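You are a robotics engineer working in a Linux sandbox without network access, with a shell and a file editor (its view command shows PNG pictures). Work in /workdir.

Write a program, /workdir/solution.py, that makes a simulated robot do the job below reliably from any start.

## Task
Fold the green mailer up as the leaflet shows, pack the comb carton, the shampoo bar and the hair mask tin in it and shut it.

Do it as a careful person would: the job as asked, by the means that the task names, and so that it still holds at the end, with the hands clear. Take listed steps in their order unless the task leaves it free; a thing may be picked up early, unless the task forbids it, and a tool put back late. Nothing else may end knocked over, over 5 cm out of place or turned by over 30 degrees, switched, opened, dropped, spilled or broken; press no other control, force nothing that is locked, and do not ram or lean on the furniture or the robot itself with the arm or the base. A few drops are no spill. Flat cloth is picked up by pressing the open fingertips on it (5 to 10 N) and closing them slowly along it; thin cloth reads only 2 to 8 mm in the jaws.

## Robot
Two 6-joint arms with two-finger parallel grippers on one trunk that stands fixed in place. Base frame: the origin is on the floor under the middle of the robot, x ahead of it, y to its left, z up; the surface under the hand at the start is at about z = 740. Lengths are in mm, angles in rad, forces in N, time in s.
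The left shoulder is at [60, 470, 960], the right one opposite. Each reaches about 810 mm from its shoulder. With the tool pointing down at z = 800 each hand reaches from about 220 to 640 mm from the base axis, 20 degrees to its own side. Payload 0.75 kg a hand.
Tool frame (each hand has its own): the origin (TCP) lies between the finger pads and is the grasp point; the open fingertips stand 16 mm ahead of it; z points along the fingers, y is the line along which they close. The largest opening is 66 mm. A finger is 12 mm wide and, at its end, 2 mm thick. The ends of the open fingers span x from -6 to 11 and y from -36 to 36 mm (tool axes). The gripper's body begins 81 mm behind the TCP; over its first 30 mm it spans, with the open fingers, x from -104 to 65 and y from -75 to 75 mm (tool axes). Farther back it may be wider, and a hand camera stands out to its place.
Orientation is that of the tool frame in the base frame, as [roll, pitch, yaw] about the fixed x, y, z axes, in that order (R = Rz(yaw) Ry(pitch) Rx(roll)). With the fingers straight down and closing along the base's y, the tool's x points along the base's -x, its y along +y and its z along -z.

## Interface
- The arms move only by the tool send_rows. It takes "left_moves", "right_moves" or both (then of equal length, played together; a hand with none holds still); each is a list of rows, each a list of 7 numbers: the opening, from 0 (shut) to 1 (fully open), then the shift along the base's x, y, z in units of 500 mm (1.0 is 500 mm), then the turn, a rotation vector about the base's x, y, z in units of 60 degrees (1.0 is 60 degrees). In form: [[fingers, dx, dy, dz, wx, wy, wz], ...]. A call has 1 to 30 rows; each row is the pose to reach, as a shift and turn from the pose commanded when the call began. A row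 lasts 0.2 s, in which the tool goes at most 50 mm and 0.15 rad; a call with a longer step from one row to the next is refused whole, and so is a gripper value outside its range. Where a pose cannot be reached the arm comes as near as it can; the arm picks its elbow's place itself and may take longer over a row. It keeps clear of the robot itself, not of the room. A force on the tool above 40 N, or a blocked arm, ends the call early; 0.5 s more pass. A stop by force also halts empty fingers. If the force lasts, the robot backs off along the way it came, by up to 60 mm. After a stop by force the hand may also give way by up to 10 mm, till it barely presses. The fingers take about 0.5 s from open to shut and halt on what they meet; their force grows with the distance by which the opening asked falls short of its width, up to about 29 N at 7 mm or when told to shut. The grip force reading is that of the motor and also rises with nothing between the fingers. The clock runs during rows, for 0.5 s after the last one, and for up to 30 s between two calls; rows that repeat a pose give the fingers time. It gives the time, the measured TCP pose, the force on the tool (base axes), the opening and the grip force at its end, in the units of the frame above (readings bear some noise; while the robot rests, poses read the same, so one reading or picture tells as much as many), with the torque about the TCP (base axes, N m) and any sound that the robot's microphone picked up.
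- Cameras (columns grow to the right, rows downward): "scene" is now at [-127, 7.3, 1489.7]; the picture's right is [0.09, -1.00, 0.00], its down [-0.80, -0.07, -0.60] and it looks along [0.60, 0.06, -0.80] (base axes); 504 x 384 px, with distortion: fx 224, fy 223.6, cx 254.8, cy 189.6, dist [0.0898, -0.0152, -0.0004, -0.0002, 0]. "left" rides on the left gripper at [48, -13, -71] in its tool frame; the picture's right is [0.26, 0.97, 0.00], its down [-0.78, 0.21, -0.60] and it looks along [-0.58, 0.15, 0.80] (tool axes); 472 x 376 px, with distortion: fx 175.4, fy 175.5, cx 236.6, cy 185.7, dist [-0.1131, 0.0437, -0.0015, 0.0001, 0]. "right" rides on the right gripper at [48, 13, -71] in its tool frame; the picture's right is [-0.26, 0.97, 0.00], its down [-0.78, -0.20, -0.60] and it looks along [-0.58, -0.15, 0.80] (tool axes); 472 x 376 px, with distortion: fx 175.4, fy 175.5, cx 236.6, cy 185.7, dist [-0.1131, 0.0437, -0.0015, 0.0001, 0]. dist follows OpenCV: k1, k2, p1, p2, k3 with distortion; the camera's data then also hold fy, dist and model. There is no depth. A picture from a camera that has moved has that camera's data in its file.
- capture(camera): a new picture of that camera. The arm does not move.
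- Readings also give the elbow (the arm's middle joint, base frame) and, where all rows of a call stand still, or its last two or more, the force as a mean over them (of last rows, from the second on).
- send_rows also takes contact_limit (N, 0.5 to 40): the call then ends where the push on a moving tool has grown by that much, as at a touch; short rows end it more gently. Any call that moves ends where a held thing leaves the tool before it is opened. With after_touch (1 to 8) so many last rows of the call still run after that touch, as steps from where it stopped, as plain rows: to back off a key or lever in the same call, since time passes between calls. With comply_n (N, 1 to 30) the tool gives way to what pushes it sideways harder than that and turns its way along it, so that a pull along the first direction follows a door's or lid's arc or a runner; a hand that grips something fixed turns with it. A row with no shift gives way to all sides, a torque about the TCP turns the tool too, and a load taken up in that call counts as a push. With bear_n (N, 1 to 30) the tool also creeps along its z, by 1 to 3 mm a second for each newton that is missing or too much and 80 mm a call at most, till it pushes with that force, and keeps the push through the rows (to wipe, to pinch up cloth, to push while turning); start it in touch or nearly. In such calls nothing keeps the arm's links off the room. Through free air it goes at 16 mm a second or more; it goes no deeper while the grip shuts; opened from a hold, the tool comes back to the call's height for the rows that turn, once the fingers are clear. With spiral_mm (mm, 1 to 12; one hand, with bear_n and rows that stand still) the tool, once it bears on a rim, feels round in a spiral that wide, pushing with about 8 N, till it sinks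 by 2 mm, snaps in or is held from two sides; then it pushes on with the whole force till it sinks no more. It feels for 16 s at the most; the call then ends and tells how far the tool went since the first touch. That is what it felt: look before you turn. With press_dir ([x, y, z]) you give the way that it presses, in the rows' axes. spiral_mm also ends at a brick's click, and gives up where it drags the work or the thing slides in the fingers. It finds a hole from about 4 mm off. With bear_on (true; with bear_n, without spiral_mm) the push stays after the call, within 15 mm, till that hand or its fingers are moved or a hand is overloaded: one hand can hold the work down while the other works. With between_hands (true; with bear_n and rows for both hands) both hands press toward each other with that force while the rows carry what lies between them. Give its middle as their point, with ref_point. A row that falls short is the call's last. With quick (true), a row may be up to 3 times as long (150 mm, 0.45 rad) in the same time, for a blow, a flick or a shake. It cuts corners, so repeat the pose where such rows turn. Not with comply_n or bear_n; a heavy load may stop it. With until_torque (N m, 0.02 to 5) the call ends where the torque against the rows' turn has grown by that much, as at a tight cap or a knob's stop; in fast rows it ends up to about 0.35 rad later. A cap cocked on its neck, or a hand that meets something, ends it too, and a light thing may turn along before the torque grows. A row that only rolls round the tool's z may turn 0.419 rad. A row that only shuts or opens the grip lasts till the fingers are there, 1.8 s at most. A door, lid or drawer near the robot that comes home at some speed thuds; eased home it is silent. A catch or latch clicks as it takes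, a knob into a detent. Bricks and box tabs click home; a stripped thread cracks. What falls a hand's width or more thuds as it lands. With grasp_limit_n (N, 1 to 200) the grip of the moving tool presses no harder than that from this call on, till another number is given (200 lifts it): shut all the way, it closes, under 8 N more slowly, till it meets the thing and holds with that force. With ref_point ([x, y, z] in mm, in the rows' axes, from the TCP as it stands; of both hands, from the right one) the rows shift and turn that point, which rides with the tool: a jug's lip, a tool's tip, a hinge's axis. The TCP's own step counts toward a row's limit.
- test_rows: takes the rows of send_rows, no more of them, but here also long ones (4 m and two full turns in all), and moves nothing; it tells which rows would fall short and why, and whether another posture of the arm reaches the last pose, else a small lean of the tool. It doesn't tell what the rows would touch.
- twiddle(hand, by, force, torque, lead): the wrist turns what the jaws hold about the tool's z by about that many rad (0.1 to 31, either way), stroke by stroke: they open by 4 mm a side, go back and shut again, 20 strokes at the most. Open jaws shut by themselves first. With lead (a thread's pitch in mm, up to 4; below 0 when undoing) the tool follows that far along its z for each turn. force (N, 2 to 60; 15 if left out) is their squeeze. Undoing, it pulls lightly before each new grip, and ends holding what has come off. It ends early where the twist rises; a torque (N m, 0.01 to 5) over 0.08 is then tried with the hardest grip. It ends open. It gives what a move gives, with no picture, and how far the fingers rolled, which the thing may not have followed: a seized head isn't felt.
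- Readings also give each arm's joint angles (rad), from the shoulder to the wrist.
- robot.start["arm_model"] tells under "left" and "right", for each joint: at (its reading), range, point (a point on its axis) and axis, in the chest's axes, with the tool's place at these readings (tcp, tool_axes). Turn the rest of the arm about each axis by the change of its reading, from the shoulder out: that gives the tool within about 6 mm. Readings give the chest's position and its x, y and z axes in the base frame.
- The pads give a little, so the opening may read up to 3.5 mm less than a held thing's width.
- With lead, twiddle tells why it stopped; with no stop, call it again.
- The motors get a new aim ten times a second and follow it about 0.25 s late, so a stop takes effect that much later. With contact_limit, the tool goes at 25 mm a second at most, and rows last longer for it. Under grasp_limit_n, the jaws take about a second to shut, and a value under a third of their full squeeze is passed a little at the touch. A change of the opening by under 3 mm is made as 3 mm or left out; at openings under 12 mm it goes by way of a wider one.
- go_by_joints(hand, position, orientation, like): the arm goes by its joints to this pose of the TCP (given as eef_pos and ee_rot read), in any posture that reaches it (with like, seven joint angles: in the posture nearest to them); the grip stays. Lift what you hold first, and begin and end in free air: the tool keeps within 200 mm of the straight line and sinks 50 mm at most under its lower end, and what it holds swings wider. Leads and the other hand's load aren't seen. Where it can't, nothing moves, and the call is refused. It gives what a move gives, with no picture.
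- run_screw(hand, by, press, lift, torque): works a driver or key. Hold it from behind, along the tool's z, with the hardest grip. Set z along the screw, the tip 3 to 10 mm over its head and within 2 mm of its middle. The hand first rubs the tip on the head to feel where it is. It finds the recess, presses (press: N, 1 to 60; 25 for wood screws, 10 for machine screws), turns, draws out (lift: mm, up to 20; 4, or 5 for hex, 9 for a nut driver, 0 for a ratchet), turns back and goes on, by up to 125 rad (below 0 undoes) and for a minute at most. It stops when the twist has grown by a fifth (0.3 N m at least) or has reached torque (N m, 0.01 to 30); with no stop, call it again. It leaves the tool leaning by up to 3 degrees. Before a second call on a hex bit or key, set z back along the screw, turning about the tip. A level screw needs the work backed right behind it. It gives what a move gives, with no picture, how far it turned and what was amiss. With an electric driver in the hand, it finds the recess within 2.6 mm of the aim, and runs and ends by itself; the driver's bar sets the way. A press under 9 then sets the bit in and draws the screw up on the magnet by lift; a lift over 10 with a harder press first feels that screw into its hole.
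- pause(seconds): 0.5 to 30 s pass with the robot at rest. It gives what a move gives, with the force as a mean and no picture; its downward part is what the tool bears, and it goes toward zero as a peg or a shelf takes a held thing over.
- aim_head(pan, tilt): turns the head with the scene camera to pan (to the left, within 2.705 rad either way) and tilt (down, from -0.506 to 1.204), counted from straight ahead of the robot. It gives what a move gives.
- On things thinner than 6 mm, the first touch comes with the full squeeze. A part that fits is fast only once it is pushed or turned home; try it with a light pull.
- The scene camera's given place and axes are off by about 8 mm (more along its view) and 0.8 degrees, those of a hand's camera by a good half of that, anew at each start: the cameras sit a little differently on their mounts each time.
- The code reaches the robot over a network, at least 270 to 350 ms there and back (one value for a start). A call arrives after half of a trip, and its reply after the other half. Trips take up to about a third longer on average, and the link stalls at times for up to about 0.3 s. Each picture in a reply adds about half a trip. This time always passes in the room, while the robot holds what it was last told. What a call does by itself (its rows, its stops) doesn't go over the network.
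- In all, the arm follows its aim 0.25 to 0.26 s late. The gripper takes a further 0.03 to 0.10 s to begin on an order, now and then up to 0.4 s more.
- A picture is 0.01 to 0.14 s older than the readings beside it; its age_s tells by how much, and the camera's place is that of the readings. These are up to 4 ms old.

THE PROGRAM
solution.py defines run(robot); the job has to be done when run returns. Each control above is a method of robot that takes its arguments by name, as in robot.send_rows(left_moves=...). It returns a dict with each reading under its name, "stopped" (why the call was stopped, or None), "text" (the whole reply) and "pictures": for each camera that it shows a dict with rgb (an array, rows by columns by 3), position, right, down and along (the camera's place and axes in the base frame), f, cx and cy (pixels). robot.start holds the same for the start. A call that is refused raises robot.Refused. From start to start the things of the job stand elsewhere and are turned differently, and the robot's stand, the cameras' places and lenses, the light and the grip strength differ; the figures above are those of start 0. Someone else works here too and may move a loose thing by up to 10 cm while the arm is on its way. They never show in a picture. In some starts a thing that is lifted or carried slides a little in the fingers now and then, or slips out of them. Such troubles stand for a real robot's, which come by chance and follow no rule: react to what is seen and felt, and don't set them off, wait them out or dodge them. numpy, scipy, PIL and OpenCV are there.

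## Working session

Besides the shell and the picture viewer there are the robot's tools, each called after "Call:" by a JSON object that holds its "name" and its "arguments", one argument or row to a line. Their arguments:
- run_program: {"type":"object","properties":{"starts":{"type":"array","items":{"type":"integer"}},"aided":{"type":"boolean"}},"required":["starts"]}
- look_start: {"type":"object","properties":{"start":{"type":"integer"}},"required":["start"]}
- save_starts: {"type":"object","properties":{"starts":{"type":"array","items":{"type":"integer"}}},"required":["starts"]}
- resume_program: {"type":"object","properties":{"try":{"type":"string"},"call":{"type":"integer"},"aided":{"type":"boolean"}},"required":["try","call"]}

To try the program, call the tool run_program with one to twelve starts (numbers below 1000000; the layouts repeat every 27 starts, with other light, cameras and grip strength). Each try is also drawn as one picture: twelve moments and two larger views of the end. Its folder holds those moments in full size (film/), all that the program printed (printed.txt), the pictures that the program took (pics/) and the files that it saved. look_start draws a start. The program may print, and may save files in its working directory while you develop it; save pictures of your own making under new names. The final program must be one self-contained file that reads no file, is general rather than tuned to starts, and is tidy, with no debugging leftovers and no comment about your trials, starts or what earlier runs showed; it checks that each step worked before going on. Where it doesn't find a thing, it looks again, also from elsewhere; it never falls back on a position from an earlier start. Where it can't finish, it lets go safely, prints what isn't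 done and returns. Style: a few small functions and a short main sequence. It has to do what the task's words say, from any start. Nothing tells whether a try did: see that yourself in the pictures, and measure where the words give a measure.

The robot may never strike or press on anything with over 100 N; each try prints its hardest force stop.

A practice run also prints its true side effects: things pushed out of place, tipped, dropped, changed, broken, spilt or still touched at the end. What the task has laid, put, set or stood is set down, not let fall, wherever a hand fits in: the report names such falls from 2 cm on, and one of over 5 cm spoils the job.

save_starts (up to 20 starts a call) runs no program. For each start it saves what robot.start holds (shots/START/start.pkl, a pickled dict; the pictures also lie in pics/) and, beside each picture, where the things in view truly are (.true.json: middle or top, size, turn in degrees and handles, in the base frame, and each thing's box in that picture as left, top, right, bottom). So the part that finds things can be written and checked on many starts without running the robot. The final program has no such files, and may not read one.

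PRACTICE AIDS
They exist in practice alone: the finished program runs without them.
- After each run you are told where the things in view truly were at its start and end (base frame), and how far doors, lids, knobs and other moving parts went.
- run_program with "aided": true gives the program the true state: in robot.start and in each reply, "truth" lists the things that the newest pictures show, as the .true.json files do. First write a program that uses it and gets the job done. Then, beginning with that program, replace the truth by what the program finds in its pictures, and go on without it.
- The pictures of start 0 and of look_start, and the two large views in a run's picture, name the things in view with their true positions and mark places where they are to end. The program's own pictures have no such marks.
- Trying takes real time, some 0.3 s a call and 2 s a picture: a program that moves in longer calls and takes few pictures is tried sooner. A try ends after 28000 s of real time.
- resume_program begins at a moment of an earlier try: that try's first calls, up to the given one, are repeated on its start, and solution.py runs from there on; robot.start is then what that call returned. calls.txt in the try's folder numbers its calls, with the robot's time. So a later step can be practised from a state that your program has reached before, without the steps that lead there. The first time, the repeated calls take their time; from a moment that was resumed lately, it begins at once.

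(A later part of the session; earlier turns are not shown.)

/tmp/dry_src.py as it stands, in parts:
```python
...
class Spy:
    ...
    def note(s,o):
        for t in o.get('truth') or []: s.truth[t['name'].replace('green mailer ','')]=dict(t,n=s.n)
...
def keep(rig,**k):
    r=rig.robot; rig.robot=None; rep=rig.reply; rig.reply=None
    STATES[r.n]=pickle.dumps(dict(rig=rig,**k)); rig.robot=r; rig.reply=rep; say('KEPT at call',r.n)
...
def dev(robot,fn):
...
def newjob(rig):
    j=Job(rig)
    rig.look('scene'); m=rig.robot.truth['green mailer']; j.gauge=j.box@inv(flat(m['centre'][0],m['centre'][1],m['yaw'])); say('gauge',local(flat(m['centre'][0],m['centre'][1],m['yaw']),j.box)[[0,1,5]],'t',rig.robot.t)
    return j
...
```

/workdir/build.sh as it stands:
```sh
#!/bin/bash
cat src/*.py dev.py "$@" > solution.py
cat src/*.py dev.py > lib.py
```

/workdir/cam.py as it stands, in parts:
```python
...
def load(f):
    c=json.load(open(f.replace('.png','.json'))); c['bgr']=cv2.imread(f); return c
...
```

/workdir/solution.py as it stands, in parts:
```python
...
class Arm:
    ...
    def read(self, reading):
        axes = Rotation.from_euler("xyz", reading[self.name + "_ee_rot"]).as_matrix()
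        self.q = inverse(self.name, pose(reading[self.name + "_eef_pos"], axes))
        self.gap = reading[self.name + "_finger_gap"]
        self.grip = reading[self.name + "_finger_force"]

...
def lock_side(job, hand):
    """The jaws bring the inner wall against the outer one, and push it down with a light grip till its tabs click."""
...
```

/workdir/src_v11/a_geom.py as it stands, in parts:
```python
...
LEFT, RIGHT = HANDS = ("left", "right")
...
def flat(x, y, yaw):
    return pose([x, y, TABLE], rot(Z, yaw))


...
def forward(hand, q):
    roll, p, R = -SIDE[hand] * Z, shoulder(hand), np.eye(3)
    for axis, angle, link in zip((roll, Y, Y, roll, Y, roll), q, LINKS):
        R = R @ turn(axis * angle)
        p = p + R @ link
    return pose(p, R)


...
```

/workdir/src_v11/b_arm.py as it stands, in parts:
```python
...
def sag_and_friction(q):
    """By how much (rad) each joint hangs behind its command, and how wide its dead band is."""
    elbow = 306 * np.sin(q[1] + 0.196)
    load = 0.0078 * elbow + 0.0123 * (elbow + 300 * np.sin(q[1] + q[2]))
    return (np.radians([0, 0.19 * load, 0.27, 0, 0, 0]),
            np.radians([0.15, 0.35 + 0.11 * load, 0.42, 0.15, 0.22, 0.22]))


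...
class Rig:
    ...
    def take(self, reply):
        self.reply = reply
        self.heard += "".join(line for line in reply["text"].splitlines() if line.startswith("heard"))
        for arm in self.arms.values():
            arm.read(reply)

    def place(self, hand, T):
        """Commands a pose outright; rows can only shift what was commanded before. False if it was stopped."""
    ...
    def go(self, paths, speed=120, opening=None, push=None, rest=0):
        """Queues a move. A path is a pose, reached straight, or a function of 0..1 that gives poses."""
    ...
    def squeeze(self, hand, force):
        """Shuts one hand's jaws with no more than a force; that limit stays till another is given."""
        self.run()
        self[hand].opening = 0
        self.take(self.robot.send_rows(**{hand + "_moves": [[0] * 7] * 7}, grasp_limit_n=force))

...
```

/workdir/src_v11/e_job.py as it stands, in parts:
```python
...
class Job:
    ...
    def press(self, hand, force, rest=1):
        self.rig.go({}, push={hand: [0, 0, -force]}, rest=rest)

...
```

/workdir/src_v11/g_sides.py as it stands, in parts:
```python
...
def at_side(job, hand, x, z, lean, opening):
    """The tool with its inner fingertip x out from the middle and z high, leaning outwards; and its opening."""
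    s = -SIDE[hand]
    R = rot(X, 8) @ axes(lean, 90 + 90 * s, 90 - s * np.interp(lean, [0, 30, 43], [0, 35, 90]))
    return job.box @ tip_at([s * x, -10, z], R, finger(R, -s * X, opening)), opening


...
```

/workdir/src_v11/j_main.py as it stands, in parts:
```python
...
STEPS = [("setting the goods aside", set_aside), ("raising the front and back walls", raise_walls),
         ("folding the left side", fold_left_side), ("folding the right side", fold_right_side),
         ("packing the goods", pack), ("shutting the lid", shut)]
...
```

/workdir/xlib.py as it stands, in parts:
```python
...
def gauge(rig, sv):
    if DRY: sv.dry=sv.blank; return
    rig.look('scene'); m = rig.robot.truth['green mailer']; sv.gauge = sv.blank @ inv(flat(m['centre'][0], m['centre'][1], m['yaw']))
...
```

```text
truly, at the start (base frame, mm): green mailer middle [344.0, -108.0, 741.0], turned -99.0 degrees; comb carton middle [554.0, 131.0, 748.0], turned 8.0 degrees; green mailer inside top [348.0, -108.0, 743.0], turned -99.0 degrees; shampoo bar middle [320.0, 216.0, 750.0], turned -120.0 degrees; hair mask tin middle [486.0, 237.0, 749.0], turned -101.0 degrees; green mailer left inner wall middle [376.0, 96.0, 741.0], turned to 0.0 degrees (shut 90.0, open 0.0); green mailer front wall middle [251.0, -93.0, 741.0], turned to 0.0 degrees (shut 90.0, open 0.0); green mailer right outer wall middle [324.0, -235.0, 741.0], turned to -0.0 degrees (shut 90.0, open 0.0); green mailer back wall middle [437.0, -122.0, 741.0], turned to -0.0 degrees (shut 90.0, open 0.0); green mailer right front ear middle [234.0, -208.0, 741.0], turned to -0.0 degrees (shut 90.0, open 0.0); green mailer right back ear middle [418.0, -237.0, 741.0], turned to 0.0 degrees (shut 90.0, open 0.0); green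 mailer left wall top middle [370.0, 58.0, 741.0], turned to 0.0 degrees (shut 90.0, open 0.0); green mailer right wall top middle [318.0, -273.0, 741.0], turned to 0.0 degrees (shut 90.0, open 0.0); green mailer left outer wall middle [364.0, 20.0, 741.0], turned to -0.0 degrees (shut 90.0, open 0.0); green mailer left front ear middle [270.0, 22.0, 741.0], turned to -0.0 degrees (shut 90.0, open 0.0); green mailer left back ear middle [454.0, -7.0, 741.0], turned to 0.0 degrees (shut 90.0, open 0.0)
truly, at the end (base frame, mm): green mailer right wall top middle [421.0, -103.0, 813.0], turned to 89.6 degrees (shut 90.0, open 0.0); green mailer right outer wall middle [422.0, -107.0, 777.0], turned to 89.6 degrees (shut 90.0, open 0.0); green mailer right inner wall middle [421.0, -99.0, 778.0], turned to 89.8 degrees (shut 90.0, open 0.0); green mailer left wall top middle [411.0, 77.0, 812.0], turned to 94.8 degrees (shut 90.0, open 0.0); green mailer left outer wall middle [411.0, 80.0, 777.0], turned to 89.7 degrees (shut 90.0, open 0.0); green mailer left inner wall middle [411.0, 73.0, 777.0], turned to 85.2 degrees (shut 90.0, open 0.0); green mailer lid middle [416.0, -13.0, 810.0], turned to 91.2 degrees (shut 90.0, open 0.0); green mailer front wall middle [357.0, -17.0, 777.0], turned to 89.3 degrees (shut 90.0, open 0.0)
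truly, parts that move: green mailer left inner wall turns from 90 (shut) to 0 (open) degrees: 0 at the start, 0 to 110.7 on the way, 85.2 at the end; green mailer front wall turns from 90 (shut) to 0 (open) degrees: 0 at the start, 0 to 159 on the way, 89.3 at the end; green mailer right outer wall turns from 90 (shut) to 0 (open) degrees: -0 at the start, -0.1 to 90.3 on the way, 89.6 at the end; green mailer back wall turns from 90 (shut) to 0 (open) degrees: -0 at the start, -0.6 to 92.4 on the way, 91.1 at the end; green mailer right front ear turns from 90 (shut) to 0 (open) degrees: -0 at the start, -70.2 to 123.8 on the way, 89.5 at the end; green mailer right back ear turns from 90 (shut) to 0 (open) degrees: 0 at the start, 0 to 155.3 on the way, 89.5 at the end; green mailer left wall top turns from 90 (shut) to 0 (open) degrees: 0 at the start, 0 to 98.7 on the way, 94.8 at the end; green mailer right wall top turns from 90 (shut) to 0 (open) degrees: 0 at the start, 0 to 98.8 on the way, 89.6 at the end
The mailer is folded, packed and shut.

start 380: the program ran to its end; ended at 995 s after 325 calls; force stops 0; side effects: none; picture: runs/143_start380/film.png
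truly, at the start (base frame, mm): green mailer middle [317.0, -165.0, 741.0], turned -97.0 degrees; comb carton middle [531.0, 133.0, 748.0], turned -119.0 degrees; green mailer inside top [321.0, -165.0, 743.0], turned -97.0 degrees; shampoo bar middle [322.0, 144.0, 750.0], turned -71.0 degrees; hair mask tin middle [403.0, 164.0, 749.0], turned -87.0 degrees; green mailer left inner wall middle [341.0, 40.0, 741.0], turned to 0.0 degrees (shut 90.0, open 0.0); green mailer left wall top middle [336.0, 2.0, 741.0], turned to 0.0 degrees (shut 90.0, open 0.0); green mailer left outer wall middle [332.0, -36.0, 741.0], turned to -0.0 degrees (shut 90.0, open 0.0); green mailer left front ear middle [238.0, -38.0, 741.0], turned to -0.0 degrees (shut 90.0, open 0.0); green mailer back wall middle [411.0, -176.0, 741.0], turned to -0.0 degrees (shut 90.0, open 0.0); green mailer left back ear middle [423.0, -60.0, 741.0], turned to 0.0 degrees (shut 90.0, open 0.0); green mailer front wall middle [223.0, -153.0, 741.0], turned to 0.0 degrees (shut 90.0, open 0.0); green mailer right outer wall middle [301.0, -293.0, 741.0], turned to -0.0 degrees (shut 90.0, open 0.0); green mailer right back ear middle [395.0, -291.0, 741.0], turned to 0.0 degrees (shut 90.0, open 0.0); green mailer lid middle [503.0, -187.0, 741.0], turned to -0.0 degrees (shut 90.0, open 0.0); green mailer right front ear middle [210.0, -269.0, 741.0], turned to -0.0 degrees (shut 90.0, open 0.0)
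truly, at the end (base frame, mm): green mailer right wall top middle [416.0, -108.0, 812.0], turned to 91.3 degrees (shut 90.0, open 0.0); green mailer right outer wall middle [416.0, -112.0, 777.0], turned to 89.6 degrees (shut 90.0, open 0.0); green mailer right inner wall middle [416.0, -105.0, 777.0], turned to 88.1 degrees (shut 90.0, open 0.0); green mailer left wall top middle [409.0, 72.0, 812.0], turned to 94.8 degrees (shut 90.0, open 0.0); green mailer left outer wall middle [409.0, 75.0, 777.0], turned to 89.7 degrees (shut 90.0, open 0.0); green mailer left inner wall middle [410.0, 69.0, 777.0], turned to 85.4 degrees (shut 90.0, open 0.0); green mailer lid middle [413.0, -18.0, 810.0], turned to 91.2 degrees (shut 90.0, open 0.0); green mailer front wall middle [353.0, -21.0, 777.0], turned to 89.3 degrees (shut 90.0, open 0.0)
truly, parts that move: green mailer left inner wall turns from 90 (shut) to 0 (open) degrees: 0 at the start, 0 to 106.9 on the way, 85.4 at the end; green mailer left wall top turns from 90 (shut) to 0 (open) degrees: 0 at the start, -0.1 to 99.1 on the way, 94.8 at the end; green mailer left outer wall turns from 90 (shut) to 0 (open) degrees: -0 at the start, -0 to 90.3 on the way, 89.7 at the end; green mailer left front ear turns from 90 (shut) to 0 (open) degrees: -0 at the start, -70.4 to 127.5 on the way, 89.5 at the end; green mailer back wall turns from 90 (shut) to 0 (open) degrees: -0 at the start, -0.2 to 92.3 on the way, 91.1 at the end; green mailer left back ear turns from 90 (shut) to 0 (open) degrees: 0 at the start, 0 to 106.5 on the way, 89.5 at the end; green mailer front wall turns from 90 (shut) to 0 (open) degrees: 0 at the start, 0 to 159.2 on the way, 89.3 at the end; green mailer right outer wall turns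 from 90 (shut) to 0 (open) degrees: -0 at the start, -0.1 to 90.4 on the way, 89.6 at the end
The mailer is folded, packed and shut.

start 381: the program ran to its end; ended at 933 s after 309 calls; force stops 0; side effects: none; picture: runs/143_start381/film.png
truly, at the start (base frame, mm): green mailer middle [343.0, -100.0, 741.0], turned -106.0 degrees; comb carton middle [564.0, 165.0, 748.0], turned 141.0 degrees; green mailer inside top [347.0, -101.0, 743.0], turned -106.0 degrees; shampoo bar middle [304.0, 251.0, 750.0], turned -176.0 degrees; hair mask tin middle [441.0, 270.0, 749.0], turned -106.0 degrees; green mailer front wall middle [253.0, -73.0, 741.0], turned to 0.0 degrees (shut 90.0, open 0.0); green mailer left front ear middle [286.0, 38.0, 741.0], turned to -0.0 degrees (shut 90.0, open 0.0); green mailer left outer wall middle [379.0, 24.0, 741.0], turned to -0.0 degrees (shut 90.0, open 0.0); green mailer right front ear middle [221.0, -185.0, 741.0], turned to -0.0 degrees (shut 90.0, open 0.0); green mailer left wall top middle [390.0, 62.0, 741.0], turned to 0.0 degrees (shut 90.0, open 0.0); green mailer back wall middle [434.0, -126.0, 741.0], turned to -0.0 degrees (shut 90.0, open 0.0); green mailer right outer wall middle [307.0, -223.0, 741.0], turned to -0.0 degrees (shut 90.0, open 0.0); green mailer left back ear middle [465.0, -14.0, 741.0], turned to 0.0 degrees (shut 90.0, open 0.0); green mailer left inner wall middle [401.0, 98.0, 741.0], turned to 0.0 degrees (shut 90.0, open 0.0); green mailer right wall top middle [296.0, -261.0, 741.0], turned to 0.0 degrees (shut 90.0, open 0.0); green mailer right back ear middle [400.0, -237.0, 741.0], turned to 0.0 degrees (shut 90.0, open 0.0)
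truly, at the end (base frame, mm): green mailer right wall top middle [417.0, -109.0, 812.0], turned to 91.2 degrees (shut 90.0, open 0.0); green mailer right outer wall middle [418.0, -112.0, 777.0], turned to 89.6 degrees (shut 90.0, open 0.0); green mailer right inner wall middle [417.0, -105.0, 777.0], turned to 88.2 degrees (shut 90.0, open 0.0); green mailer left wall top middle [401.0, 71.0, 812.0], turned to 93.8 degrees (shut 90.0, open 0.0); green mailer left outer wall middle [401.0, 74.0, 777.0], turned to 89.6 degrees (shut 90.0, open 0.0); green mailer left inner wall middle [402.0, 67.0, 777.0], turned to 85.7 degrees (shut 90.0, open 0.0); green mailer lid middle [410.0, -19.0, 810.0], turned to 91.2 degrees (shut 90.0, open 0.0); green mailer front wall middle [350.0, -25.0, 777.0], turned to 89.3 degrees (shut 90.0, open 0.0)
truly, parts that move: green mailer front wall turns from 90 (shut) to 0 (open) degrees: 0 at the start, 0 to 159.8 on the way, 89.3 at the end; green mailer left front ear turns from 90 (shut) to 0 (open) degrees: -0 at the start, -72.7 to 126.1 on the way, 89.5 at the end; green mailer left outer wall turns from 90 (shut) to 0 (open) degrees: -0 at the start, -0 to 90.3 on the way, 89.6 at the end; green mailer right front ear turns from 90 (shut) to 0 (open) degrees: -0 at the start, -72.7 to 123.9 on the way, 89.5 at the end; green mailer left wall top turns from 90 (shut) to 0 (open) degrees: 0 at the start, 0 to 98.3 on the way, 93.8 at the end; green mailer back wall turns from 90 (shut) to 0 (open) degrees: -0 at the start, -0.4 to 92.3 on the way, 91.1 at the end; green mailer right outer wall turns from 90 (shut) to 0 (open) degrees: -0 at the start, -0.1 to 90.3 on the way, 89.6 at the end; green mailer left back ear turns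 from 90 (shut) to 0 (open) degrees: 0 at the start, 0 to 106.4 on the way, 89.5 at the end
The mailer is folded, packed and shut.
```

```bash
cd /workdir; cat src/g_sides.py; grep -n -i "heard\|click" runs/143_start374/calls.txt | head; ls runs/143_start374
```

```text
# ------------------------------------------------- the ears and side walls

STATION = {LEFT: flat(380, -50, -119), RIGHT: flat(385, 20, -78)}
# Pushing the left back ear in: its angle, the tip's height, and the tool's lean, heading and camera side.
SWEEP = np.array([(0, 35, 52, 20, 172), (28, 35, 50, 30, 163), (50, 35, 41, 40, 150), (75, 35, 34, 50, 135),
                  (100, 36, 30, 60, 120), (130, 38, 30, 72, 105), (165, 40, 38, 78, 95)], float)


def fold_back_ear(job, hand):
    """Shut fingertips push the ear in from under the lid's wing. Tells whether it has stayed in."""
    rig, s, ear = job.rig, -SIDE[hand], hand + " back ear"

    def at(angle, out=0):
        height, lean, *ways = (np.interp(angle, SWEEP[:, 0], column) for column in SWEEP.T[1:])
        point = apply(job.panel(ear, {ear: angle}), [s * (132 + out), 59 + height, -5])
        return job.box @ tip_at(point, axes(lean, *(90 + s * (90 - np.array(ways)))))
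    before = job.angles.get(ear, 0)
    job.travel(hand, raised(at(before - 16, 25), 40), 0)
    rig.go({hand: at(before - 16)})
    for start, end, wall, force in ((before - 16, 65, 92, 22), (65, 110, 82, 4), (110, 165, 92, 22)):
        if hand == LEFT:
            swing_back(job, wall, force)
        job.angles[ear] = end
        rig.go({hand: lambda u: at(mix(start, end, u))}, speed=70, rest=12 if end == 165 else 1)
    job.angles[ear] = 92
    rig.go({hand: lambda u: at(mix(165, 110, u))})
    rig.go({hand: raised(at(105), 60)})
    job.locate({"back": 3}, {ear: min(before, 50)})
    return job.angles[ear] > 70


def fold_front_ear(job, hand):
    """Pinches the ear from above and turns it in; then it draws the front wall upright by it."""
    rig, ear = job.rig, hand + " front ear"
    grip = lambda angle, up=0: raised(job.box @ job.panel(ear, {ear: angle}) @ tip_at(
        [-SIDE[hand] * 129, -110, 1.5], rot(Z, SIDE[hand] * 11) @ axes(90, 90, 0)), up)
    job.hover(hand, lambda: grip(job.angles[ear], 45), 44, {ear: 8, "front": 3})
    start, front = job.angles[ear], job.angles["front"]
    rig.go({hand: grip(start)}, speed=60)
    job.pinch(hand, ear)
    job.angles[ear] = 85
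    rig.go({hand: lambda u: grip(mix(start, 162, u))}, rest=12)
    rig.go({hand: lambda u: grip(mix(162, 85, u))})
    job.angles["front"] = 92
    rig.go({hand: grip(85)}, speed=40)
    job.pinch(hand, ear)
    rig.go({}, opening={hand: 14}, rest=2)
    rig.go({hand: grip(85, 45)})
    job.angles["front"] = front


def fold_ears(job, hand):
    require(any(fold_back_ear(job, hand) for _ in range(2)), f"the {hand} back ear does not stay in")
    if hand == LEFT:
        swing_back(job, 50, 2)
    fold_front_ear(job, hand)


def at_side(job, hand, x, z, lean, opening):
    """The tool with its inner fingertip x out from the middle and z high, leaning outwards; and its opening."""
    s = -SIDE[hand]
    R = rot(X, 8) @ axes(lean, 90 + 90 * s, 90 - s * np.interp(lean, [0, 30, 43], [0, 35, 90]))
    return job.box @ tip_at([s * x, -10, z], R, finger(R, -s * X, opening)), opening


def curl_side(job, hand):
    """The other hand tips the mailer; the fingers get under the side, stand it up and bend it over the ears."""
    rig, s, other = job.rig, -SIDE[hand], HANDS[hand == LEFT]
    grip = inv(job.box) @ rig[other].goal
    arc = [(96 + r * cos(angle), r * sin(angle), 43, 0)
           for angle, r in ((12, 132), (28, 126), (42, 110), (55, 85), (68, 62), (80, 58), (92, 55))]
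    job.travel(hand, *at_side(job, hand, 262, 45, 43, 0))
    job.tilt(other, [-s * 93, 0, 0], Y, -s * 5, grip)
    job.trace(hand, at_side, [(262, 45, 43, 0), (258, 8, 43, 0), (230, 8, 43, 0), arc[0]], 50, 1)
    job.tilt(other, [-s * 93, 0, 0], Y, 0, grip)
    job.angles[hand + " outer"] = 90
    job.trace(hand, at_side, arc, 100, 3)
    rig.go({}, rest=4)
    job.trace(hand, at_side, [arc[-1], (100, 112, 34, 0), (98, 114, 30, 64)], 100)
    job.angles.update({hand + " top": 65, hand + " inner": 14, hand + " front ear": 90, hand + " back ear": 90})
    job.trace(hand, at_side, [(98, 114, 30, 64), (75, 110, 28, 64), (52, 97, 25, 64), (38, 80, 22, 64)], 100, 3)


def dip_inner_wall(job, hand):
    """The inner finger bends the inner wall down, past the tops of the front and back walls."""
    way = [(38, 80, 22, 64), (58, 78, 23, 43), (59, 66, 12, 39), (61, 57, 8, 36)]
    for _ in range(3):
        job.locate({"back": 3, hand + " outer": 3, hand + " top": 5, hand + " inner": 5})
        job.trace(hand, at_side, way, 60, 3)
        job.rig.go({}, rest=6)
        job.rig.run()
        if job.rig[hand].height < 70:
            return
        job.trace(hand, at_side, [way[-1], (50, 74, 22, 60), way[0]], 60, 3)
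    raise Failed(f"the {hand} inner wall does not go down")


def lock_side(job, hand):
    """The jaws bring the inner wall against the outer one, and push it down with a light grip till its tabs click."""
    rig = job.rig
    job.trace(hand, at_side, [(61, 57, 8, 36), (52, 42, 4, 45), (53, 26, 0, 44), (62, 20, 0, 35), (72, 20, 0, 24)],
              80, 3)
    rig.run()
    rig.heard = ""
    for force in (200, 6, 200, 4):
        rig.go({hand: at_side(job, hand, 82, 22, 0, 13)[0]}, speed=30, opening={hand: 13}, rest=3)
        rig.run(grasp_limit_n=200)
        rig.squeeze(hand, force)
        rig.go({hand: at_side(job, hand, 84, 17, 0, 9)[0]}, speed=20, push={hand: [0, 0, -13]}, rest=6)
        job.press(hand, 0, 2)
        with suppress(Stopped):
            rig.run()
        if rig.heard.count("click") >= 2:
            break
    job.back_off(hand, 95, 30)
    rig.run(grasp_limit_n=200)
    job.angles.update({hand + " outer": 90, hand + " top": 85, hand + " inner": 95})
    job.travel(hand, on_side(job, hand, 105), 0)
    job.locate({"back": 2}, {hand + " outer": 48, hand + " top": 40, hand + " inner": 70})
    require(job.angles[hand + " outer"] > 80, f"the {hand} wall's tabs do not hold")


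def on_side(job, hand, z):
    return job.box @ tip_at([-SIDE[hand] * 86, -8, z], axes(20, 90, 90 + 90 * SIDE[hand]))


def press_side(job, hand):
    """Shut fingertips press a side wall's tabs all the way home."""
    job.hover(hand, lambda: on_side(job, hand, 105), 0)
    job.rig.go({hand: on_side(job, hand, 75)}, speed=40)
    job.press(hand, 18, 6)
    with suppress(Stopped):
        job.rig.run()
    job.rig.go({hand: on_side(job, hand, 105)}, push={hand: [0, 0, 0]})


def bring_to_left(job):
    """Carries the mailer to the left hand and stands its back wall up. Tells whether it is in good reach there."""
    swing_back(job, 46, 0)
    job.carry(RIGHT, STATION[LEFT], lift=6)
    job.watch(LEFT)
    swing_back(job, 92, 22)
    job.locate({}, {"back": 20})
    require(job.angles["back"] > 80, "the back wall has not come up")
    return apart(job.box, STATION[LEFT]) < 14


def fold_left_side(job):
    """The right hand holds the back wall, and leans it back where it or the lid's wing is in the way."""
    if not bring_to_left(job):
        bring_to_left(job)
    fold_ears(job, LEFT)
    swing_back(job, 80, 4)
    job.locate({"back": 4})
    curl_side(job, LEFT)
    swing_back(job, 85, 7)
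    dip_inner_wall(job, LEFT)
    swing_back(job, 90, 12)
    lock_side(job, LEFT)


def fold_right_side(job):
    """The left hand takes the mailer over, by its finished wall."""
    job.hover(LEFT, lambda: at_side(job, LEFT, 73.5, 105, 0, 30)[0], 30, {HANDLE: 10})
    job.rig.go({LEFT: at_side(job, LEFT, 73.5, 22, 0, 30)[0]}, speed=70)
    job.pinch(LEFT, "left wall", WALL)
    job.back_off(RIGHT, 70, 16)
    job.angles[HANDLE] = 62
    job.locate({"back": 4, HANDLE: 10})
    job.carry(LEFT, STATION[LEFT], lift=2)
    job.press(LEFT, 10)
    job.locate()
    fold_ears(job, RIGHT)
    job.park(RIGHT)
    job.carry(LEFT, STATION[RIGHT])
    job.press(LEFT, 6)
    job.watch(RIGHT)
    job.locate({"back": 3})
    curl_side(job, RIGHT)
    dip_inner_wall(job, RIGHT)
    lock_side(job, RIGHT)
    job.angles.update({"front": 89, "back": 89})
    job.park(RIGHT)
    job.carry(LEFT, STATION_LID)
    job.back_off(LEFT, 90, 30)
    job.watch(LEFT)
    press_side(job, RIGHT)
    job.park(RIGHT)
    press_side(job, LEFT)
    job.watch(LEFT)
calls.txt
film
film.png
pics
printed.txt
solution.py
```

```bash
cd /workdir; cat dev.py | head -120; cat multi.py
```

```text
# ---- development helpers
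np.set_printoptions(precision=1,suppress=True,linewidth=200)
import pickle, base64, zlib, traceback, sys
class Spy:
    """Counts calls, logs replies and truth."""
    def __init__(s,robot,n=0):
        s.r=robot; s.start=robot.start; s.Refused=robot.Refused; s.n=n; s.log=[]; s.truth={}; s.note(robot.start); s.t=robot.start.get('t',0)
    def note(s,o):
        for t in o.get('truth') or []: s.truth[t['name'].replace('green mailer ','')]=dict(t,n=s.n)
    def __getattr__(s,name):
        f=getattr(s.r,name)
        def call(**k):
            o=f(**k); s.n+=1; s.note(o); s.t=o.get('t',s.t)
            s.log.append((s.n,name,k,o))
            if name in('send_rows','go_by_joints'):
                extra=[l for l in o['text'].split('\n') if not l.startswith(('t:','left_','right_','chest','head','left joints allow','right joints allow'))]
                if extra: print('   [%d]'%s.n,extra)
            return o
        return call
SHORT={'front wall':'F','back wall':'B','left front ear':'lfe','right front ear':'rfe','left back ear':'lbe','right back ear':'rbe','left outer wall':'LO','left wall top':'LT','left inner wall':'LI','right outer wall':'RO','right wall top':'RT','right inner wall':'RI','lid':'lid','left lid wing':'lw','right lid wing':'rw','tuck flap':'tuck'}
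OUT=[]
def say(*a):
    OUT.append(' '.join(str(x) for x in a)); print(*a)
def tell(rig,label='',cams=(),B=None,flush=True):
    if flush: rig.run()
    r=rig.robot; n0=r.n-(0 if flush else 1)
    for c in cams: rig.look(c)
    T=r.truth; m=T.get('green mailer')
    s='[%d %.0fs] %s '%(r.n,r.t,label)
    if m: s+='box%s %d t%d%s | '%([int(v) for v in m['centre']],m['yaw'],m['tilt'],'' if m['n']>=n0 else '?')
    s+=' '.join('%s%d'%(v,T[k]['now']) for k,v in SHORT.items() if k in T and T[k]['n']>=n0 and abs(T[k]['now'])>=1)
    for sd,a in (('left','L'),('right','R')):
        v=[T.get(sd+k) for k in (' outer wall',' wall top',' inner wall')]
        if all(v) and min(t['n'] for t in v)>=n0 and sum(t['now'] for t in v)>250:
            o,t,i=np.cumsum([t['now'] for t in v]); s+=' %stab%.1f/%.1f'%(a,93+71*cos(o)+7*cos(t)+70*cos(i),1.5+71*sin(o)+7*sin(t)+70*sin(i))
    if B is not None and m:
        for g in GOODS:
            t=T.get(g)
            if t and t['n']>n0 and np.hypot(*np.subtract(t['centre'],m['centre'])[:2])<110: s+=' %s%s t%d'%(g[:4],apply(inv(flat(*m['centre'][:2],m['yaw'])),t['centre']).astype(int),t['tilt'])
    for h in HANDS:
        a=rig[h]
        if a.tool[2,3]<950: s+=' | %s %s e%s F%s g%.0f'%(h[0],np.round(apply(inv(B) if B is not None else np.eye(4),apply(a.tool,TIPDEV))).astype(int),np.round((inv(B)[:3,:3] if B is not None else np.eye(3))@diff(a.goal,a.tool)[:3]).astype(int),np.round(a.force).astype(int),a.gap)
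    say(s)
TIPDEV=np.array([2.5,0,16.])
STATES={}
def keep(rig,**k):
    r=rig.robot; rig.robot=None; rep=rig.reply; rig.reply=None
    STATES[r.n]=pickle.dumps(dict(rig=rig,**k)); rig.robot=r; rig.reply=rep; say('KEPT at call',r.n)
class _U(pickle.Unpickler):
    def find_class(s,m,n): return globals()[n] if n in ('Rig','Arm','Survey','Mailer','Job') else super().find_class(m,n)
def dev(robot,fn):
    import io
    sys.modules.setdefault(__name__,type(sys)(__name__)).__dict__.update({k:v for k,v in globals().items() if isinstance(v,type)})
    st=globals().get('RESUME')
    if 'RESUMES' in globals(): o=robot.start; st=RESUMES[min(RESUMES,key=lambda k:np.linalg.norm(np.subtract(k,[o['t'],*o['left_eef_pos'],*o['right_eef_pos']])))]
    spy=Spy(robot,st[0] if st else 0)
    try:
        if st:
            k=_U(io.BytesIO(zlib.decompress(base64.b64decode(st[1])))).load(); k['rig'].robot=spy; k['rig'].reply=robot.start; fn(**k)
        else: fn(Rig(spy))
    except Exception: say('EXC',str(sys.exc_info()[1])[:90],[(f.name,f.lineno) for f in traceback.extract_tb(sys.exc_info()[2])[2:]])
    pickle.dump(STATES,open('states.pkl','wb')); pickle.dump([(n,m,k,{a:b for a,b in o.items() if a!='pictures'}) for n,m,k,o in spy.log],open('log.pkl','wb')); open('out.txt','w').write('\n'.join(OUT)+'\n')
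    print('\n'*3000)

DRY=False
def _note(self,label,*cams):
    tell(self.rig,label,cams,self.box)
LONG={'front':'front wall','back':'back wall','tuck':'tuck flap','lid':'lid'}
for _s in ('left','right'): LONG.update({_s+' front ear':_s+' front ear',_s+' back ear':_s+' back ear',_s+' outer':_s+' outer wall',_s+' top':_s+' wall top',_s+' inner':_s+' inner wall',_s+' wing':_s+' lid wing'})
_real_locate=Job.locate
_fit=fit_mailer; FITS=[]
def fit_mailer(*a):
    r=_fit(*a); FITS.append(r); return r
def _locate(self,doubts={},*mishaps):
    undone=mishaps[0] if mishaps else {}
    if DRY: return True
    B0=self.box; n0=self.rig.robot.n; del FITS[:]
    try: _real_locate(self,doubts,*mishaps)
    finally:
        T=self.rig.robot.truth; m=T.get('green mailer')
        s='   [%d] moved %s fit%.2f'%(self.rig.robot.n,local(B0,self.box)[[0,1,5]],max([f[2] for f in FITS] or [0]))
        if m and m['n']>n0 and hasattr(self,'gauge'): s+=' err%s'%local(self.gauge@flat(m['centre'][0],m['centre'][1],m['yaw']),self.box)[[0,1,5]]
        for n in {**doubts,**undone}: t=T.get(LONG[n]); s+=' %s %.0f(%s)'%(SHORT[LONG[n]],self.angles.get(n,0),'%.0f'%t['now'] if t and t['n']>n0 else '?')
        if undone and len(FITS)>1: s+=' ALT %+.2f '%(FITS[1][2]-FITS[0][2])+' '.join('%s%.0f'%(SHORT[LONG[n]],FITS[1][1][n]) for n in undone)
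        if len(mishaps)>1: s+=' alt2 %+.2f'%(FITS[2][2]-FITS[0][2])
        say(s); tell(self.rig,sys._getframe(1).f_code.co_name.replace('hover',sys._getframe(2).f_code.co_name),(),self.box,False)
Arm.tool=property(lambda s:true_tool(s.name,s.q,s.errors))
_read=Arm.read
def _rd(s,r): _read(s,r); s.force=np.array(r[s.name+'_wrist_force'])
Arm.read=_rd
def newjob(rig):
    j=Job(rig)
    rig.look('scene'); m=rig.robot.truth['green mailer']; j.gauge=j.box@inv(flat(m['centre'][0],m['centre'][1],m['yaw'])); say('gauge',local(flat(m['centre'][0],m['centre'][1],m['yaw']),j.box)[[0,1,5]],'t',rig.robot.t)
    return j
_find_good=find_good; CUR=[None]
def find_good(name,*a):
    G=_find_good(name,*a); self=CUR[0]
    if DRY or self is None: return G
    t=self.rig.robot.truth.get(name); s='   [%d] %s '%(self.rig.robot.n,name)
    if G is None: s+='NOT SEEN'
    else:
        if name in self.goods: s+='moved %s'%diff(self.goods[name],G)[:2]
        if t and t['n']>=self.rig.robot.n and hasattr(self,'gauge'): e=diff(self.gauge@flat(*t['centre'][:2],t['yaw']),G); s+=' err%s %.0f'%(e[:2],0 if name==TIN else (e[5]+90)%180-90)
    say(s); return G
Job.note=_note; Job.locate=_locate
def _wrap(name):
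    f=globals()[name]
    def g(job,*a,**k):
        CUR[0]=job
        if not DRY: say('>>',name,*[x for x in a if isinstance(x,str)]); keep(job.rig,j=job)
        else: tell(job.rig,'before '+name)
        r=f(job,*a,**k)
        if r is not None and not r: say('FALSE',name)
        return r
    globals()[name]=g
for _n in 'set_aside raise_walls peel_handle take_handle under_front_wall raise_front_wall raise_back_wall fold_left_side fold_right_side fold_back_ear fold_front_ear curl_side dip_inner_wall lock_side press_side pack pack_good shut crease_tuck fold_wing shut_lid hold_down press_lid'.split(): _wrap(_n)
STEPS=[(n,globals()[f.__name__]) for n,f in STEPS]
_go0=Rig.go; MG={}
# multi.py RUN:CALL ... : appends several kept states; the right one is picked by the clock
import sys,pickle,base64,zlib,glob
out={}
for a in sys.argv[1:]:
    r,n=a.split(':'); n=int(n); d=glob.glob('/workdir/runs/'+r+'*')[0]
    S=pickle.load(open(d+'/states.pkl','rb'))
    o=[o for k,_,_,o in pickle.load(open(d+'/log.pkl','rb')) if k==n][0]
    out[(o['t'],*o['left_eef_pos'],*o['right_eef_pos'])]=(n,base64.b64encode(zlib.compress(S[n])))
open('/workdir/solution.py','a').write('\nRESUMES=%r\n'%out)
```

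```bash
cd /workdir; for s in 374 373; do echo $s; awk '$2>560 && $2<740 {printf "%s:%s:%s ", $1,$2,substr($4,1,1)}' runs/143_start$s/calls.txt; echo; done; grep -h -B1 -A7 ">> lock_side right" runs/*/out.txt | tail -40 | cut -c1-200; ls -d runs/*/out.txt | wc -l
```

```text
374
197:560.4:s 198:564.0:s 199:571.0:s 200:577.8:s 201:580.5:s 202:580.8:c 203:581.3:c 204:585.2:s 205:592.2:s 206:598.7:s 207:599.1:c 208:599.6:c 209:604.5:s 210:607.8:s 211:609.5:s 212:611.7:s 213:615.0:s 214:617.1:s 215:619.5:s 216:623.0:s 217:624.6:s 218:627.1:s 219:630.5:s 220:632.7:s 221:635.1:s 222:638.6:s 223:642.1:s 224:647.1:s 225:647.5:c 226:648.0:c 227:655.3:s 228:658.8:s 229:662.8:s 230:663.1:c 231:663.6:c 232:666.9:s 233:673.8:s 234:674.2:c 235:674.7:c 236:678.0:s 237:682.0:s 238:688.9:s 239:691.5:s 240:691.9:c 241:694.5:s 242:698.4:s 243:700.2:s 244:705.9:s 245:706.2:c 246:706.7:c 247:710.1:s 248:713.2:s 249:714.8:s 250:721.7:s 251:726.1:s 252:726.5:c 253:729.1:s 254:732.6:s 255:734.5:s 
373
196:562.2:s 197:568.6:s 198:568.9:c 199:569.4:c 200:574.3:s 201:578.0:s 202:580.2:s 203:582.6:s 204:585.8:s 205:589.2:s 206:594.3:s 207:594.6:c 208:595.0:c 209:602.3:s 210:605.8:s 211:609.8:s 212:610.1:c 213:610.6:c 214:613.9:s 215:620.7:s 216:621.0:c 217:621.5:c 218:624.7:s 219:628.7:s 220:635.6:s 221:636.8:s 222:637.1:c 223:639.1:s 224:639.4:c 225:642.0:s 226:646.1:s 227:647.9:s 228:653.3:s 229:653.6:c 230:654.1:c 231:657.5:s 232:660.5:s 233:662.2:s 234:669.0:s 235:673.4:s 236:673.7:c 237:676.3:s 238:679.8:s 239:681.6:s 240:688.4:s 241:688.8:c 242:689.2:c 243:692.7:s 244:695.7:s 245:697.3:s 246:704.1:s 247:705.6:s 248:705.9:c 249:708.5:s 250:711.7:s 251:713.5:s 252:718.5:s 253:718.8:c 254:719.3:c 255:722.5:s 256:725.2:s 257:726.8:s 258:733.7:s 
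   [204] moved [0.3 3.2 0.6] fit0.77 err[-0.6 -1.3 -0.1] B 89(?) RO 90(90) RT 85(80) RI 95(99) ALT -0.13 RO48 RT40 RI70
[204 576s] lock_side box[390, 24, 741] -77 t0 | lfe89 rfe89 lbe89 rbe89 LO89 LT81 LI98 RO89 RT80 RI99 rw-1 Ltab86.4/3.5 Rtab85.4/3.7 | l [-89 -13  22] e[-2  3  0] F[2 1 4] g9 | r [ 85 -13 103] e[0 0 0
>> press_side right
KEPT at call 206
   [209] moved [ 0.8 -4.1 -0.2] fit0.59 err[ 0.2 -0.  -0.2]
[209 591s] press_side box[397, -17, 741] -90 t0 | F90 B89 rbe89 LO89 LT81 RO89 RT80 RI99 rw-1 Rtab85.4/3.7 | l [-191  -16  128] e[0 0 0] F[-3  2 -2] g0 | r [ 85  -4 106] e[0 0 0] F[-10 -13   2] g0
--
[209 592s] dip_inner_wall box[394, 24, 741] -78 t0 | F90 rfe90 lbe89 rbe91 LO90 LT82 LI98 RO90 RT68 RI14 Ltab86.5/3.4 | l [-88 -17  14] e[-5 -2 -8] F[-5  9  4] g8 | r [ 71 -24  68] e[1 1 0] F[ -9 -12 
>> lock_side right
KEPT at call 209
   [223] moved [0.6 0.3 0.1] fit0.60 err[ 0.9  1.4 -1.3] B 88(?) RO 90(90) RT 85(80) RI 95(99) ALT -0.22 RO49 RT43 RI73
[223 631s] lock_side box[396, 24, 742] -77 t0 | F90 rfe89 lbe89 rbe89 LO90 LT82 LI98 RO89 RT80 RI99 Ltab86.6/3.5 Rtab85.4/3.7 | l [-88 -16  16] e[-4 -1 -6] F[ 1 -1 -2] g8 | r [ 86 -10 105] e[0 0 0] F[
>> press_side right
KEPT at call 225
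   [228] moved [ 0.8 -2.5  0.2] fit0.57 err[-1.   1.2 -0.5]
[228 647s] press_side box[408, -20, 741] -90 t0 | F90 B89 rfe89 rbe89 LT81 RO89 RT80 RI99 lw1 Rtab85.4/3.7 | l [-191  -17  128] e[0 1 0] F[ 1  0 -1] g0 | r [ 86  -6 104] e[0 0 0] F[ -8 -12   1] g0
--
[211 597s] dipped box[397, 25, 742] -77 t0 | F90 rfe89 lbe89 rbe91 LO90 LT82 LI98 RO90 RT98 RI12 Ltab86.4/3.5 | l [-87 -13  14] e[-5  0 -8] F[ 4 -5 -2] g8 | r [ 78 -11  60] e[-1  1  2] F[-4 -5  4] g36
>> lock_side right
KEPT at call 211
   [222] moved [0.6 0.9 0.1] fit0.47 err[-1.4  1.5 -0.4] B 89(?) RO 90(90) RT 85(82) RI 95(98) ALT -0.20 RO48 RT40 RI70
[222 624s] lock_side box[395, 23, 742] -78 t0 | F90 rfe89 lbe89 rbe89 LO89 LT81 LI98 RO89 RT81 RI97 Ltab86.4/3.5 Rtab85.4/3.6 | l [-86 -16  16] e[-4 -1 -6] F[ 0 -1 -2] g8 | r [ 85 -10 106] e[0 0 0] F[
--
[221 633s] dipped (0, 0) box[397, 26, 742] -77 t0 | F90 rfe89 lbe89 rbe90 LO90 LT81 LI98 RO90 RT99 RI18 Ltab86.6/3.5 | l [-89 -13  16] e[-6  1 -6] F[ 2  2 -1] g8 | r [ 77 -12  57] e[-1  0  2] F[ -9 -1
>> lock_side right
KEPT at call 221
   [232] moved [ 1.8  2.1 -0.4] fit0.47 err[ 0.4  1.9 -0.8] B 89(?) RO 90(90) RT 85(81) RI 95(98) ALT -0.11 RO48 RT40 RI70
[232 661s] lock_side box[396, 23, 743] -78 t1 | F90 rfe89 lbe89 rbe89 LO89 LT81 LI98 RO89 RT81 RI98 lid-1 Ltab86.6/3.5 Rtab85.2/3.6 | l [-88 -17  17] e[-4  0 -5] F[ 1  0 -1] g8 | r [ 84 -11 106] e[0 0
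--
[211 598s] dipped (-6, 13) h61 box[399, 28, 742] -77 t0 | F90 rfe90 lbe89 rbe91 LO90 LT82 LI98 RO90 RT97 RI11 Ltab86.4/3.4 | l [-89 -12  14] e[-7  2 -8] F[2 0 0] g8 | r [ 74 -11  61] e[1 2 3] F[ -8 -1
>> lock_side right
KEPT at call 211
   [225] moved [ 0.1  0.8 -0.2] fit0.43 err[-1.1  1.4 -0.3] B 89(89) RO 90(90) RT 85(80) RI 95(99) ALT -0.18 RO48 RT40 RI70
[225 625s] lock_side box[396, 24, 742] -78 t1 | F90 B89 rfe89 LO89 LT82 LI98 RO89 RT80 RI99 Ltab86.6/3.5 Rtab85.4/3.7 | l [-86 -16  16] e[-4  0 -6] F[ 0  0 -1] g8 | r [ 86  -9 106] e[0 0 0] F[10 14 -4
--
[216 607s] dipped (-3, 4) h60 box[401, 29, 742] -76 t0 | F90 rfe90 lbe89 rbe91 LO90 LT82 LI98 RO90 RT98 RI10 Ltab86.6/3.5 | l [-88 -14  14] e[-8  2 -8] F[3 2 0] g8 | r [ 76 -12  60] e[0 1 2] F[ -6 -10
>> lock_side right
KEPT at call 216
   [227] moved [ 1.8 -0.2 -0.5] fit0.50 err[-1.5  3.7 -0.1] B 91(?) RO 90(90) RT 85(81) RI 95(99) ALT -0.18 RO48 RT40 RI70
[227 635s] lock_side box[396, 24, 742] -78 t0 | F90 rfe89 lbe89 rbe89 LO89 LT82 LI98 RO89 RT80 RI98 Ltab86.4/3.5 Rtab85.4/3.7 | l [-86 -18  16] e[-5 -1 -6] F[1 0 0] g8 | r [ 84  -7 106] e[0 0 0] F[11 
201
```

```bash
cd /workdir; cat > e72.py <<'EOF'
def main(rig,j=None):
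    j=j or newjob(rig)
    for name,step in STEPS[:4]: step(j)
    j.note('end','scene',LEFT,RIGHT); keep(rig,j=j)
def run(robot): dev(robot,main)
EOF
./build.sh e72.py; python3 - <<'EOF'
import glob,re,collections
# how many lock attempts do the unaided runs make? (capture pairs frame the lock)
import pickle
c=collections.Counter()
for f in glob.glob('/workdir/runs/1[0-3]?_*/log.pkl'):
    try: L=pickle.load(open(f,'rb'))
    except Exception: continue
    h=[(n,l) for n,m,k,o in L for l in o['text'].splitlines() if l.startswith('heard')]
    for n,l in h: c[l[:90]]+=1
print(c.most_common(12))
EOF
```

```text
[('heard: click, click', 61)]
```

Call:
{"name": "run_program", "arguments": {
  "starts": [374],
  "aided": true
}}

```text
start 374: the program ran to its end; ended at 666 s after 237 calls; force stops 0; side effects: none; picture: runs/144_start374/film.png
truly, at the start (base frame, mm): green mailer middle [327.0, -110.0, 741.0], turned -129.0 degrees; comb carton middle [572.0, 154.0, 748.0], turned -85.0 degrees; green mailer inside top [330.0, -113.0, 743.0], turned -129.0 degrees; shampoo bar middle [420.0, 163.0, 750.0], turned 152.0 degrees; hair mask tin middle [317.0, 179.0, 749.0], turned -165.0 degrees; green mailer left front ear middle [328.0, 39.0, 741.0], turned to -0.0 degrees (shut 90.0, open 0.0); green mailer left inner wall middle [457.0, 49.0, 741.0], turned to 0.0 degrees (shut 90.0, open 0.0); green mailer left wall top middle [433.0, 20.0, 741.0], turned to 0.0 degrees (shut 90.0, open 0.0); green mailer back wall middle [400.0, -170.0, 741.0], turned to -0.0 degrees (shut 90.0, open 0.0); green mailer right outer wall middle [245.0, -210.0, 741.0], turned to -0.0 degrees (shut 90.0, open 0.0); green mailer left outer wall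 middle [408.0, -10.0, 741.0], turned to -0.0 degrees (shut 90.0, open 0.0); green mailer front wall middle [254.0, -51.0, 741.0], turned to 0.0 degrees (shut 90.0, open 0.0); green mailer right back ear middle [325.0, -259.0, 741.0], turned to 0.0 degrees (shut 90.0, open 0.0); green mailer right front ear middle [181.0, -142.0, 741.0], turned to -0.0 degrees (shut 90.0, open 0.0); green mailer right wall top middle [220.0, -240.0, 741.0], turned to 0.0 degrees (shut 90.0, open 0.0); green mailer left back ear middle [472.0, -79.0, 741.0], turned to 0.0 degrees (shut 90.0, open 0.0)
truly, at the end (base frame, mm): green mailer middle [402.0, -19.0, 741.0], turned -91.0 degrees; comb carton middle [323.0, -772.0, 748.0], turned -159.0 degrees; green mailer inside top [406.0, -19.0, 743.0], turned -91.0 degrees; shampoo bar middle [323.0, -641.0, 750.0], turned 60.0 degrees; hair mask tin middle [440.0, -643.0, 749.0], turned 75.0 degrees; green mailer left lid wing middle [464.0, 89.0, 870.0], turned to 1.1 degrees (shut 90.0, open 0.0); green mailer left wall top middle [403.0, 72.0, 812.0], turned to 90.9 degrees (shut 90.0, open 0.0); green mailer left outer wall middle [403.0, 75.0, 777.0], turned to 89.6 degrees (shut 90.0, open 0.0); green mailer left inner wall middle [403.0, 68.0, 777.0], turned to 88.5 degrees (shut 90.0, open 0.0); green mailer left back ear middle [436.0, 71.0, 776.0], turned to 89.5 degrees (shut 90.0, open 0.0); green mailer lid middle [463.0, -19.0, 870.0], turned to -0.3 degrees (shut 90.0, open 0.0); green mailer front wall middle [343.0, -18.0, 777.0], turned to 90.7 degrees (shut 90.0, open 0.0); green mailer tuck flap middle [465.0, -19.0, 959.0], turned to -0.3 degrees (shut 90.0, open 0.0); green mailer back wall middle [461.0, -19.0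, 777.0], turned to 89.3 degrees (shut 90.0, open 0.0); green mailer right lid wing middle [462.0, -128.0, 870.0], turned to -1.3 degrees (shut 90.0, open 0.0); green mailer right wall top middle [401.0, -109.0, 813.0], turned to 90.2 degrees (shut 90.0, open 0.0)
truly, parts that move: green mailer left front ear turns from 90 (shut) to 0 (open) degrees: -0 at the start, -59.8 to 122.7 on the way, 89.5 at the end; green mailer left inner wall turns from 90 (shut) to 0 (open) degrees: 0 at the start, 0 to 99.6 on the way, 88.5 at the end; green mailer left wall top turns from 90 (shut) to 0 (open) degrees: 0 at the start, 0 to 98.3 on the way, 90.9 at the end; green mailer back wall turns from 90 (shut) to 0 (open) degrees: -0 at the start, -0.5 to 92.4 on the way, 89.3 at the end; green mailer right outer wall turns from 90 (shut) to 0 (open) degrees: -0 at the start, -0 to 90.3 on the way, 89.6 at the end; green mailer left outer wall turns from 90 (shut) to 0 (open) degrees: -0 at the start, -0 to 90.3 on the way, 89.6 at the end; green mailer front wall turns from 90 (shut) to 0 (open) degrees: 0 at the start, 0 to 156.2 on the way, 90.7 at the end; green mailer right back ear turns from 90 (shut) to 0 (open) degrees: 0 at the start, 0 to 159.9 on the way, 89.5 at the end
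```

```bash
cd /workdir; cp final_v5.py solution.py; grep -A9 ">> lock_side right" runs/144_start374/out.txt | cut -c1-260; cat > locks.py <<'EOF'
# per lock_side in logged runs: attempts until the click, and what followed
import glob,re,pickle,collections
C=collections.Counter()
for f in sorted(glob.glob('/workdir/runs/*/out.txt'),key=lambda f:int(f.split('/')[-2].split('_')[0])):
    if int(f.split('/')[-2].split('_')[0])<95: continue
    t=open(f).read()
    try: L=pickle.load(open(f.replace('out.txt','log.pkl'),'rb'))
    except Exception: continue
    for m in re.finditer(r'>> lock_side (\w+)\nKEPT at call (\d+)',t):
        n0=int(m[2]); e=re.search(r'\[(\d+) \d+s\] lock_side.*',t[m.end():])
        if not e: continue
        seg=[(n,k,o) for n,mm,k,o in L if n0<n<=int(e[1])]
        sq=[n for n,k,o in seg if k.get('grasp_limit_n') and len(k)==2 and all(r==[0]*7 for r in k.get(m[1]+'_moves',[[1]]))]
        cl=[n for n,k,o in seg if 'click' in o['text']]
        tab=re.search(m[1][0].upper()+r'tab[\d./]+',e[0])
        key=(m[1],len(sq),[ (sum(s<=c for s in sq), c-max([s for s in sq if s<=c] or [c])) for c in cl].__repr__()); C[key]+=1
        if len(sq)>=4 or not cl: print(f.split('/')[-2],key,n0,tab and tab[0])
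for k,v in sorted(C.items()): print(k,v)
EOF
python3 locks.py; python3 - <<'EOF'
import glob,re,collections
C=collections.Counter()
for d in sorted(glob.glob('/workdir/runs/1[2-4]?_*')):
    if glob.glob(d+'/out.txt'): continue
    s=''.join({'send_rows':'s','capture':'c'}.get(l.split()[-1],'o') for l in open(d+'/calls.txt') if l[0].isdigit())
    long=[len(m[0]) for m in re.finditer('s+',s) if m.start()>130 and len(m[0])>=12]
    if any(x>=15 for x in long): print(d.split('/')[-1],[(m.start(),len(m[0])) for m in re.finditer('s+',s) if m.start()>130 and len(m[0])>=13])
EOF
```

```text
>> lock_side right
KEPT at call 209
   [223] moved [ 0.  -0.5  0.8] fit0.57 err[-0.2  0.5 -0. ] B 89(?) RO 90(90) RT 85(80) RI 95(99) ALT -0.18 RO49 RT42 RI72
[223 629s] lock_side box[393, 25, 741] -77 t0 | lfe89 rfe89 lbe89 rbe89 LO90 LT81 LI98 RO89 RT80 RI98 rw-1 Ltab86.4/3.5 Rtab85.4/3.7 | l [-88 -14  22] e[-2  1  0] F[0 0 3] g8 | r [ 86  -9 104] e[0 0 0] F[ 9 14 -4] g0
>> press_side right
KEPT at call 225
   [228] moved [ 1.9 -1.3 -0.4] fit0.61 err[-0.4  2.1  0.7]
[228 645s] press_side box[405, -17, 741] -91 t0 | F90 B89 rbe89 LT81 RO89 RT80 RI98 lw1 rw-1 Rtab85.4/3.7 | l [-193  -21  129] e[0 0 0] F[-2  2 -2] g0 | r [ 84  -7 105] e[0 0 0] F[ -7 -12   2] g0
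>> press_side left
KEPT at call 229
100_start151 ('right', 4, '[(4, 0)]') 201 Rtab85.4/3.7
100_start169 ('right', 4, '[(4, 1)]') 195 Rtab85.3/3.8
106_start157 ('left', 4, '[(4, 1)]') 156 Ltab85.4/3.6
('left', 1, '[(0, 0)]') 5
('left', 1, '[(1, 1)]') 7
('left', 2, '[(1, 2)]') 1
('left', 2, '[(2, 0)]') 4
('left', 2, '[(2, 1)]') 24
('left', 3, '[(2, 2)]') 1
('left', 4, '[(4, 1)]') 1
('right', 1, '[(0, 0)]') 1
('right', 1, '[(1, 1)]') 6
('right', 2, '[(2, 0)]') 10
('right', 2, '[(2, 1)]') 25
('right', 3, '[(3, 0)]') 1
('right', 4, '[(4, 0)]') 1
('right', 4, '[(4, 1)]') 1
129_start339 [(211, 15), (282, 13)]
129_start344 [(201, 15), (281, 13)]
138_start351 [(208, 16), (281, 14)]
139_start355 [(173, 16), (288, 14)]
143_start374 [(208, 16), (282, 14)]
```

```bash
cd /workdir; cat > e73.py <<'EOF'
def attempt(job,hand,force,x=82,z=22,push=-13):
    rig=job.rig
    rig.go({hand: at_side(job, hand, x, z, 0, 13)[0]}, speed=30, opening={hand: 13}, rest=3)
    rig.run(grasp_limit_n=200); job.note('  open',RIGHT)
    rig.squeeze(hand, force); job.note('  squeezed %d'%force,RIGHT)
    rig.go({hand: at_side(job, hand, x+2, z-5, 0, 9)[0]}, speed=20, push={hand: [0, 0, push]}, rest=6)
    with suppress(Stopped): rig.run()
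    job.note('  pushed',RIGHT)
    job.press(hand, 0, 2)
    with suppress(Stopped): rig.run()
    job.note('attempt %d %s'%(force,rig.heard),RIGHT)
def main(rig,j):
    rig.take(rig.robot.start); a=rig[RIGHT]; a.aim=a.q.copy(); a.opening=0; a.push=np.zeros(3); rig.heard=''
    j.note('start',RIGHT,LEFT,'scene')
    rig.place(RIGHT,forward(RIGHT,a.q-sag_and_friction(a.q)[0]))
    m=rig.robot.truth['green mailer']; j.box=j.gauge@flat(*m['centre'][:2],m['yaw'])
    for force in (200,6,200,4,3):
        attempt(j,RIGHT,force)
        if 'click' in rig.heard: break
def run(robot): dev(robot,main)
EOF
./build.sh e73.py; python3 multi.py 144_start374:209
```

```text
(no output)
```

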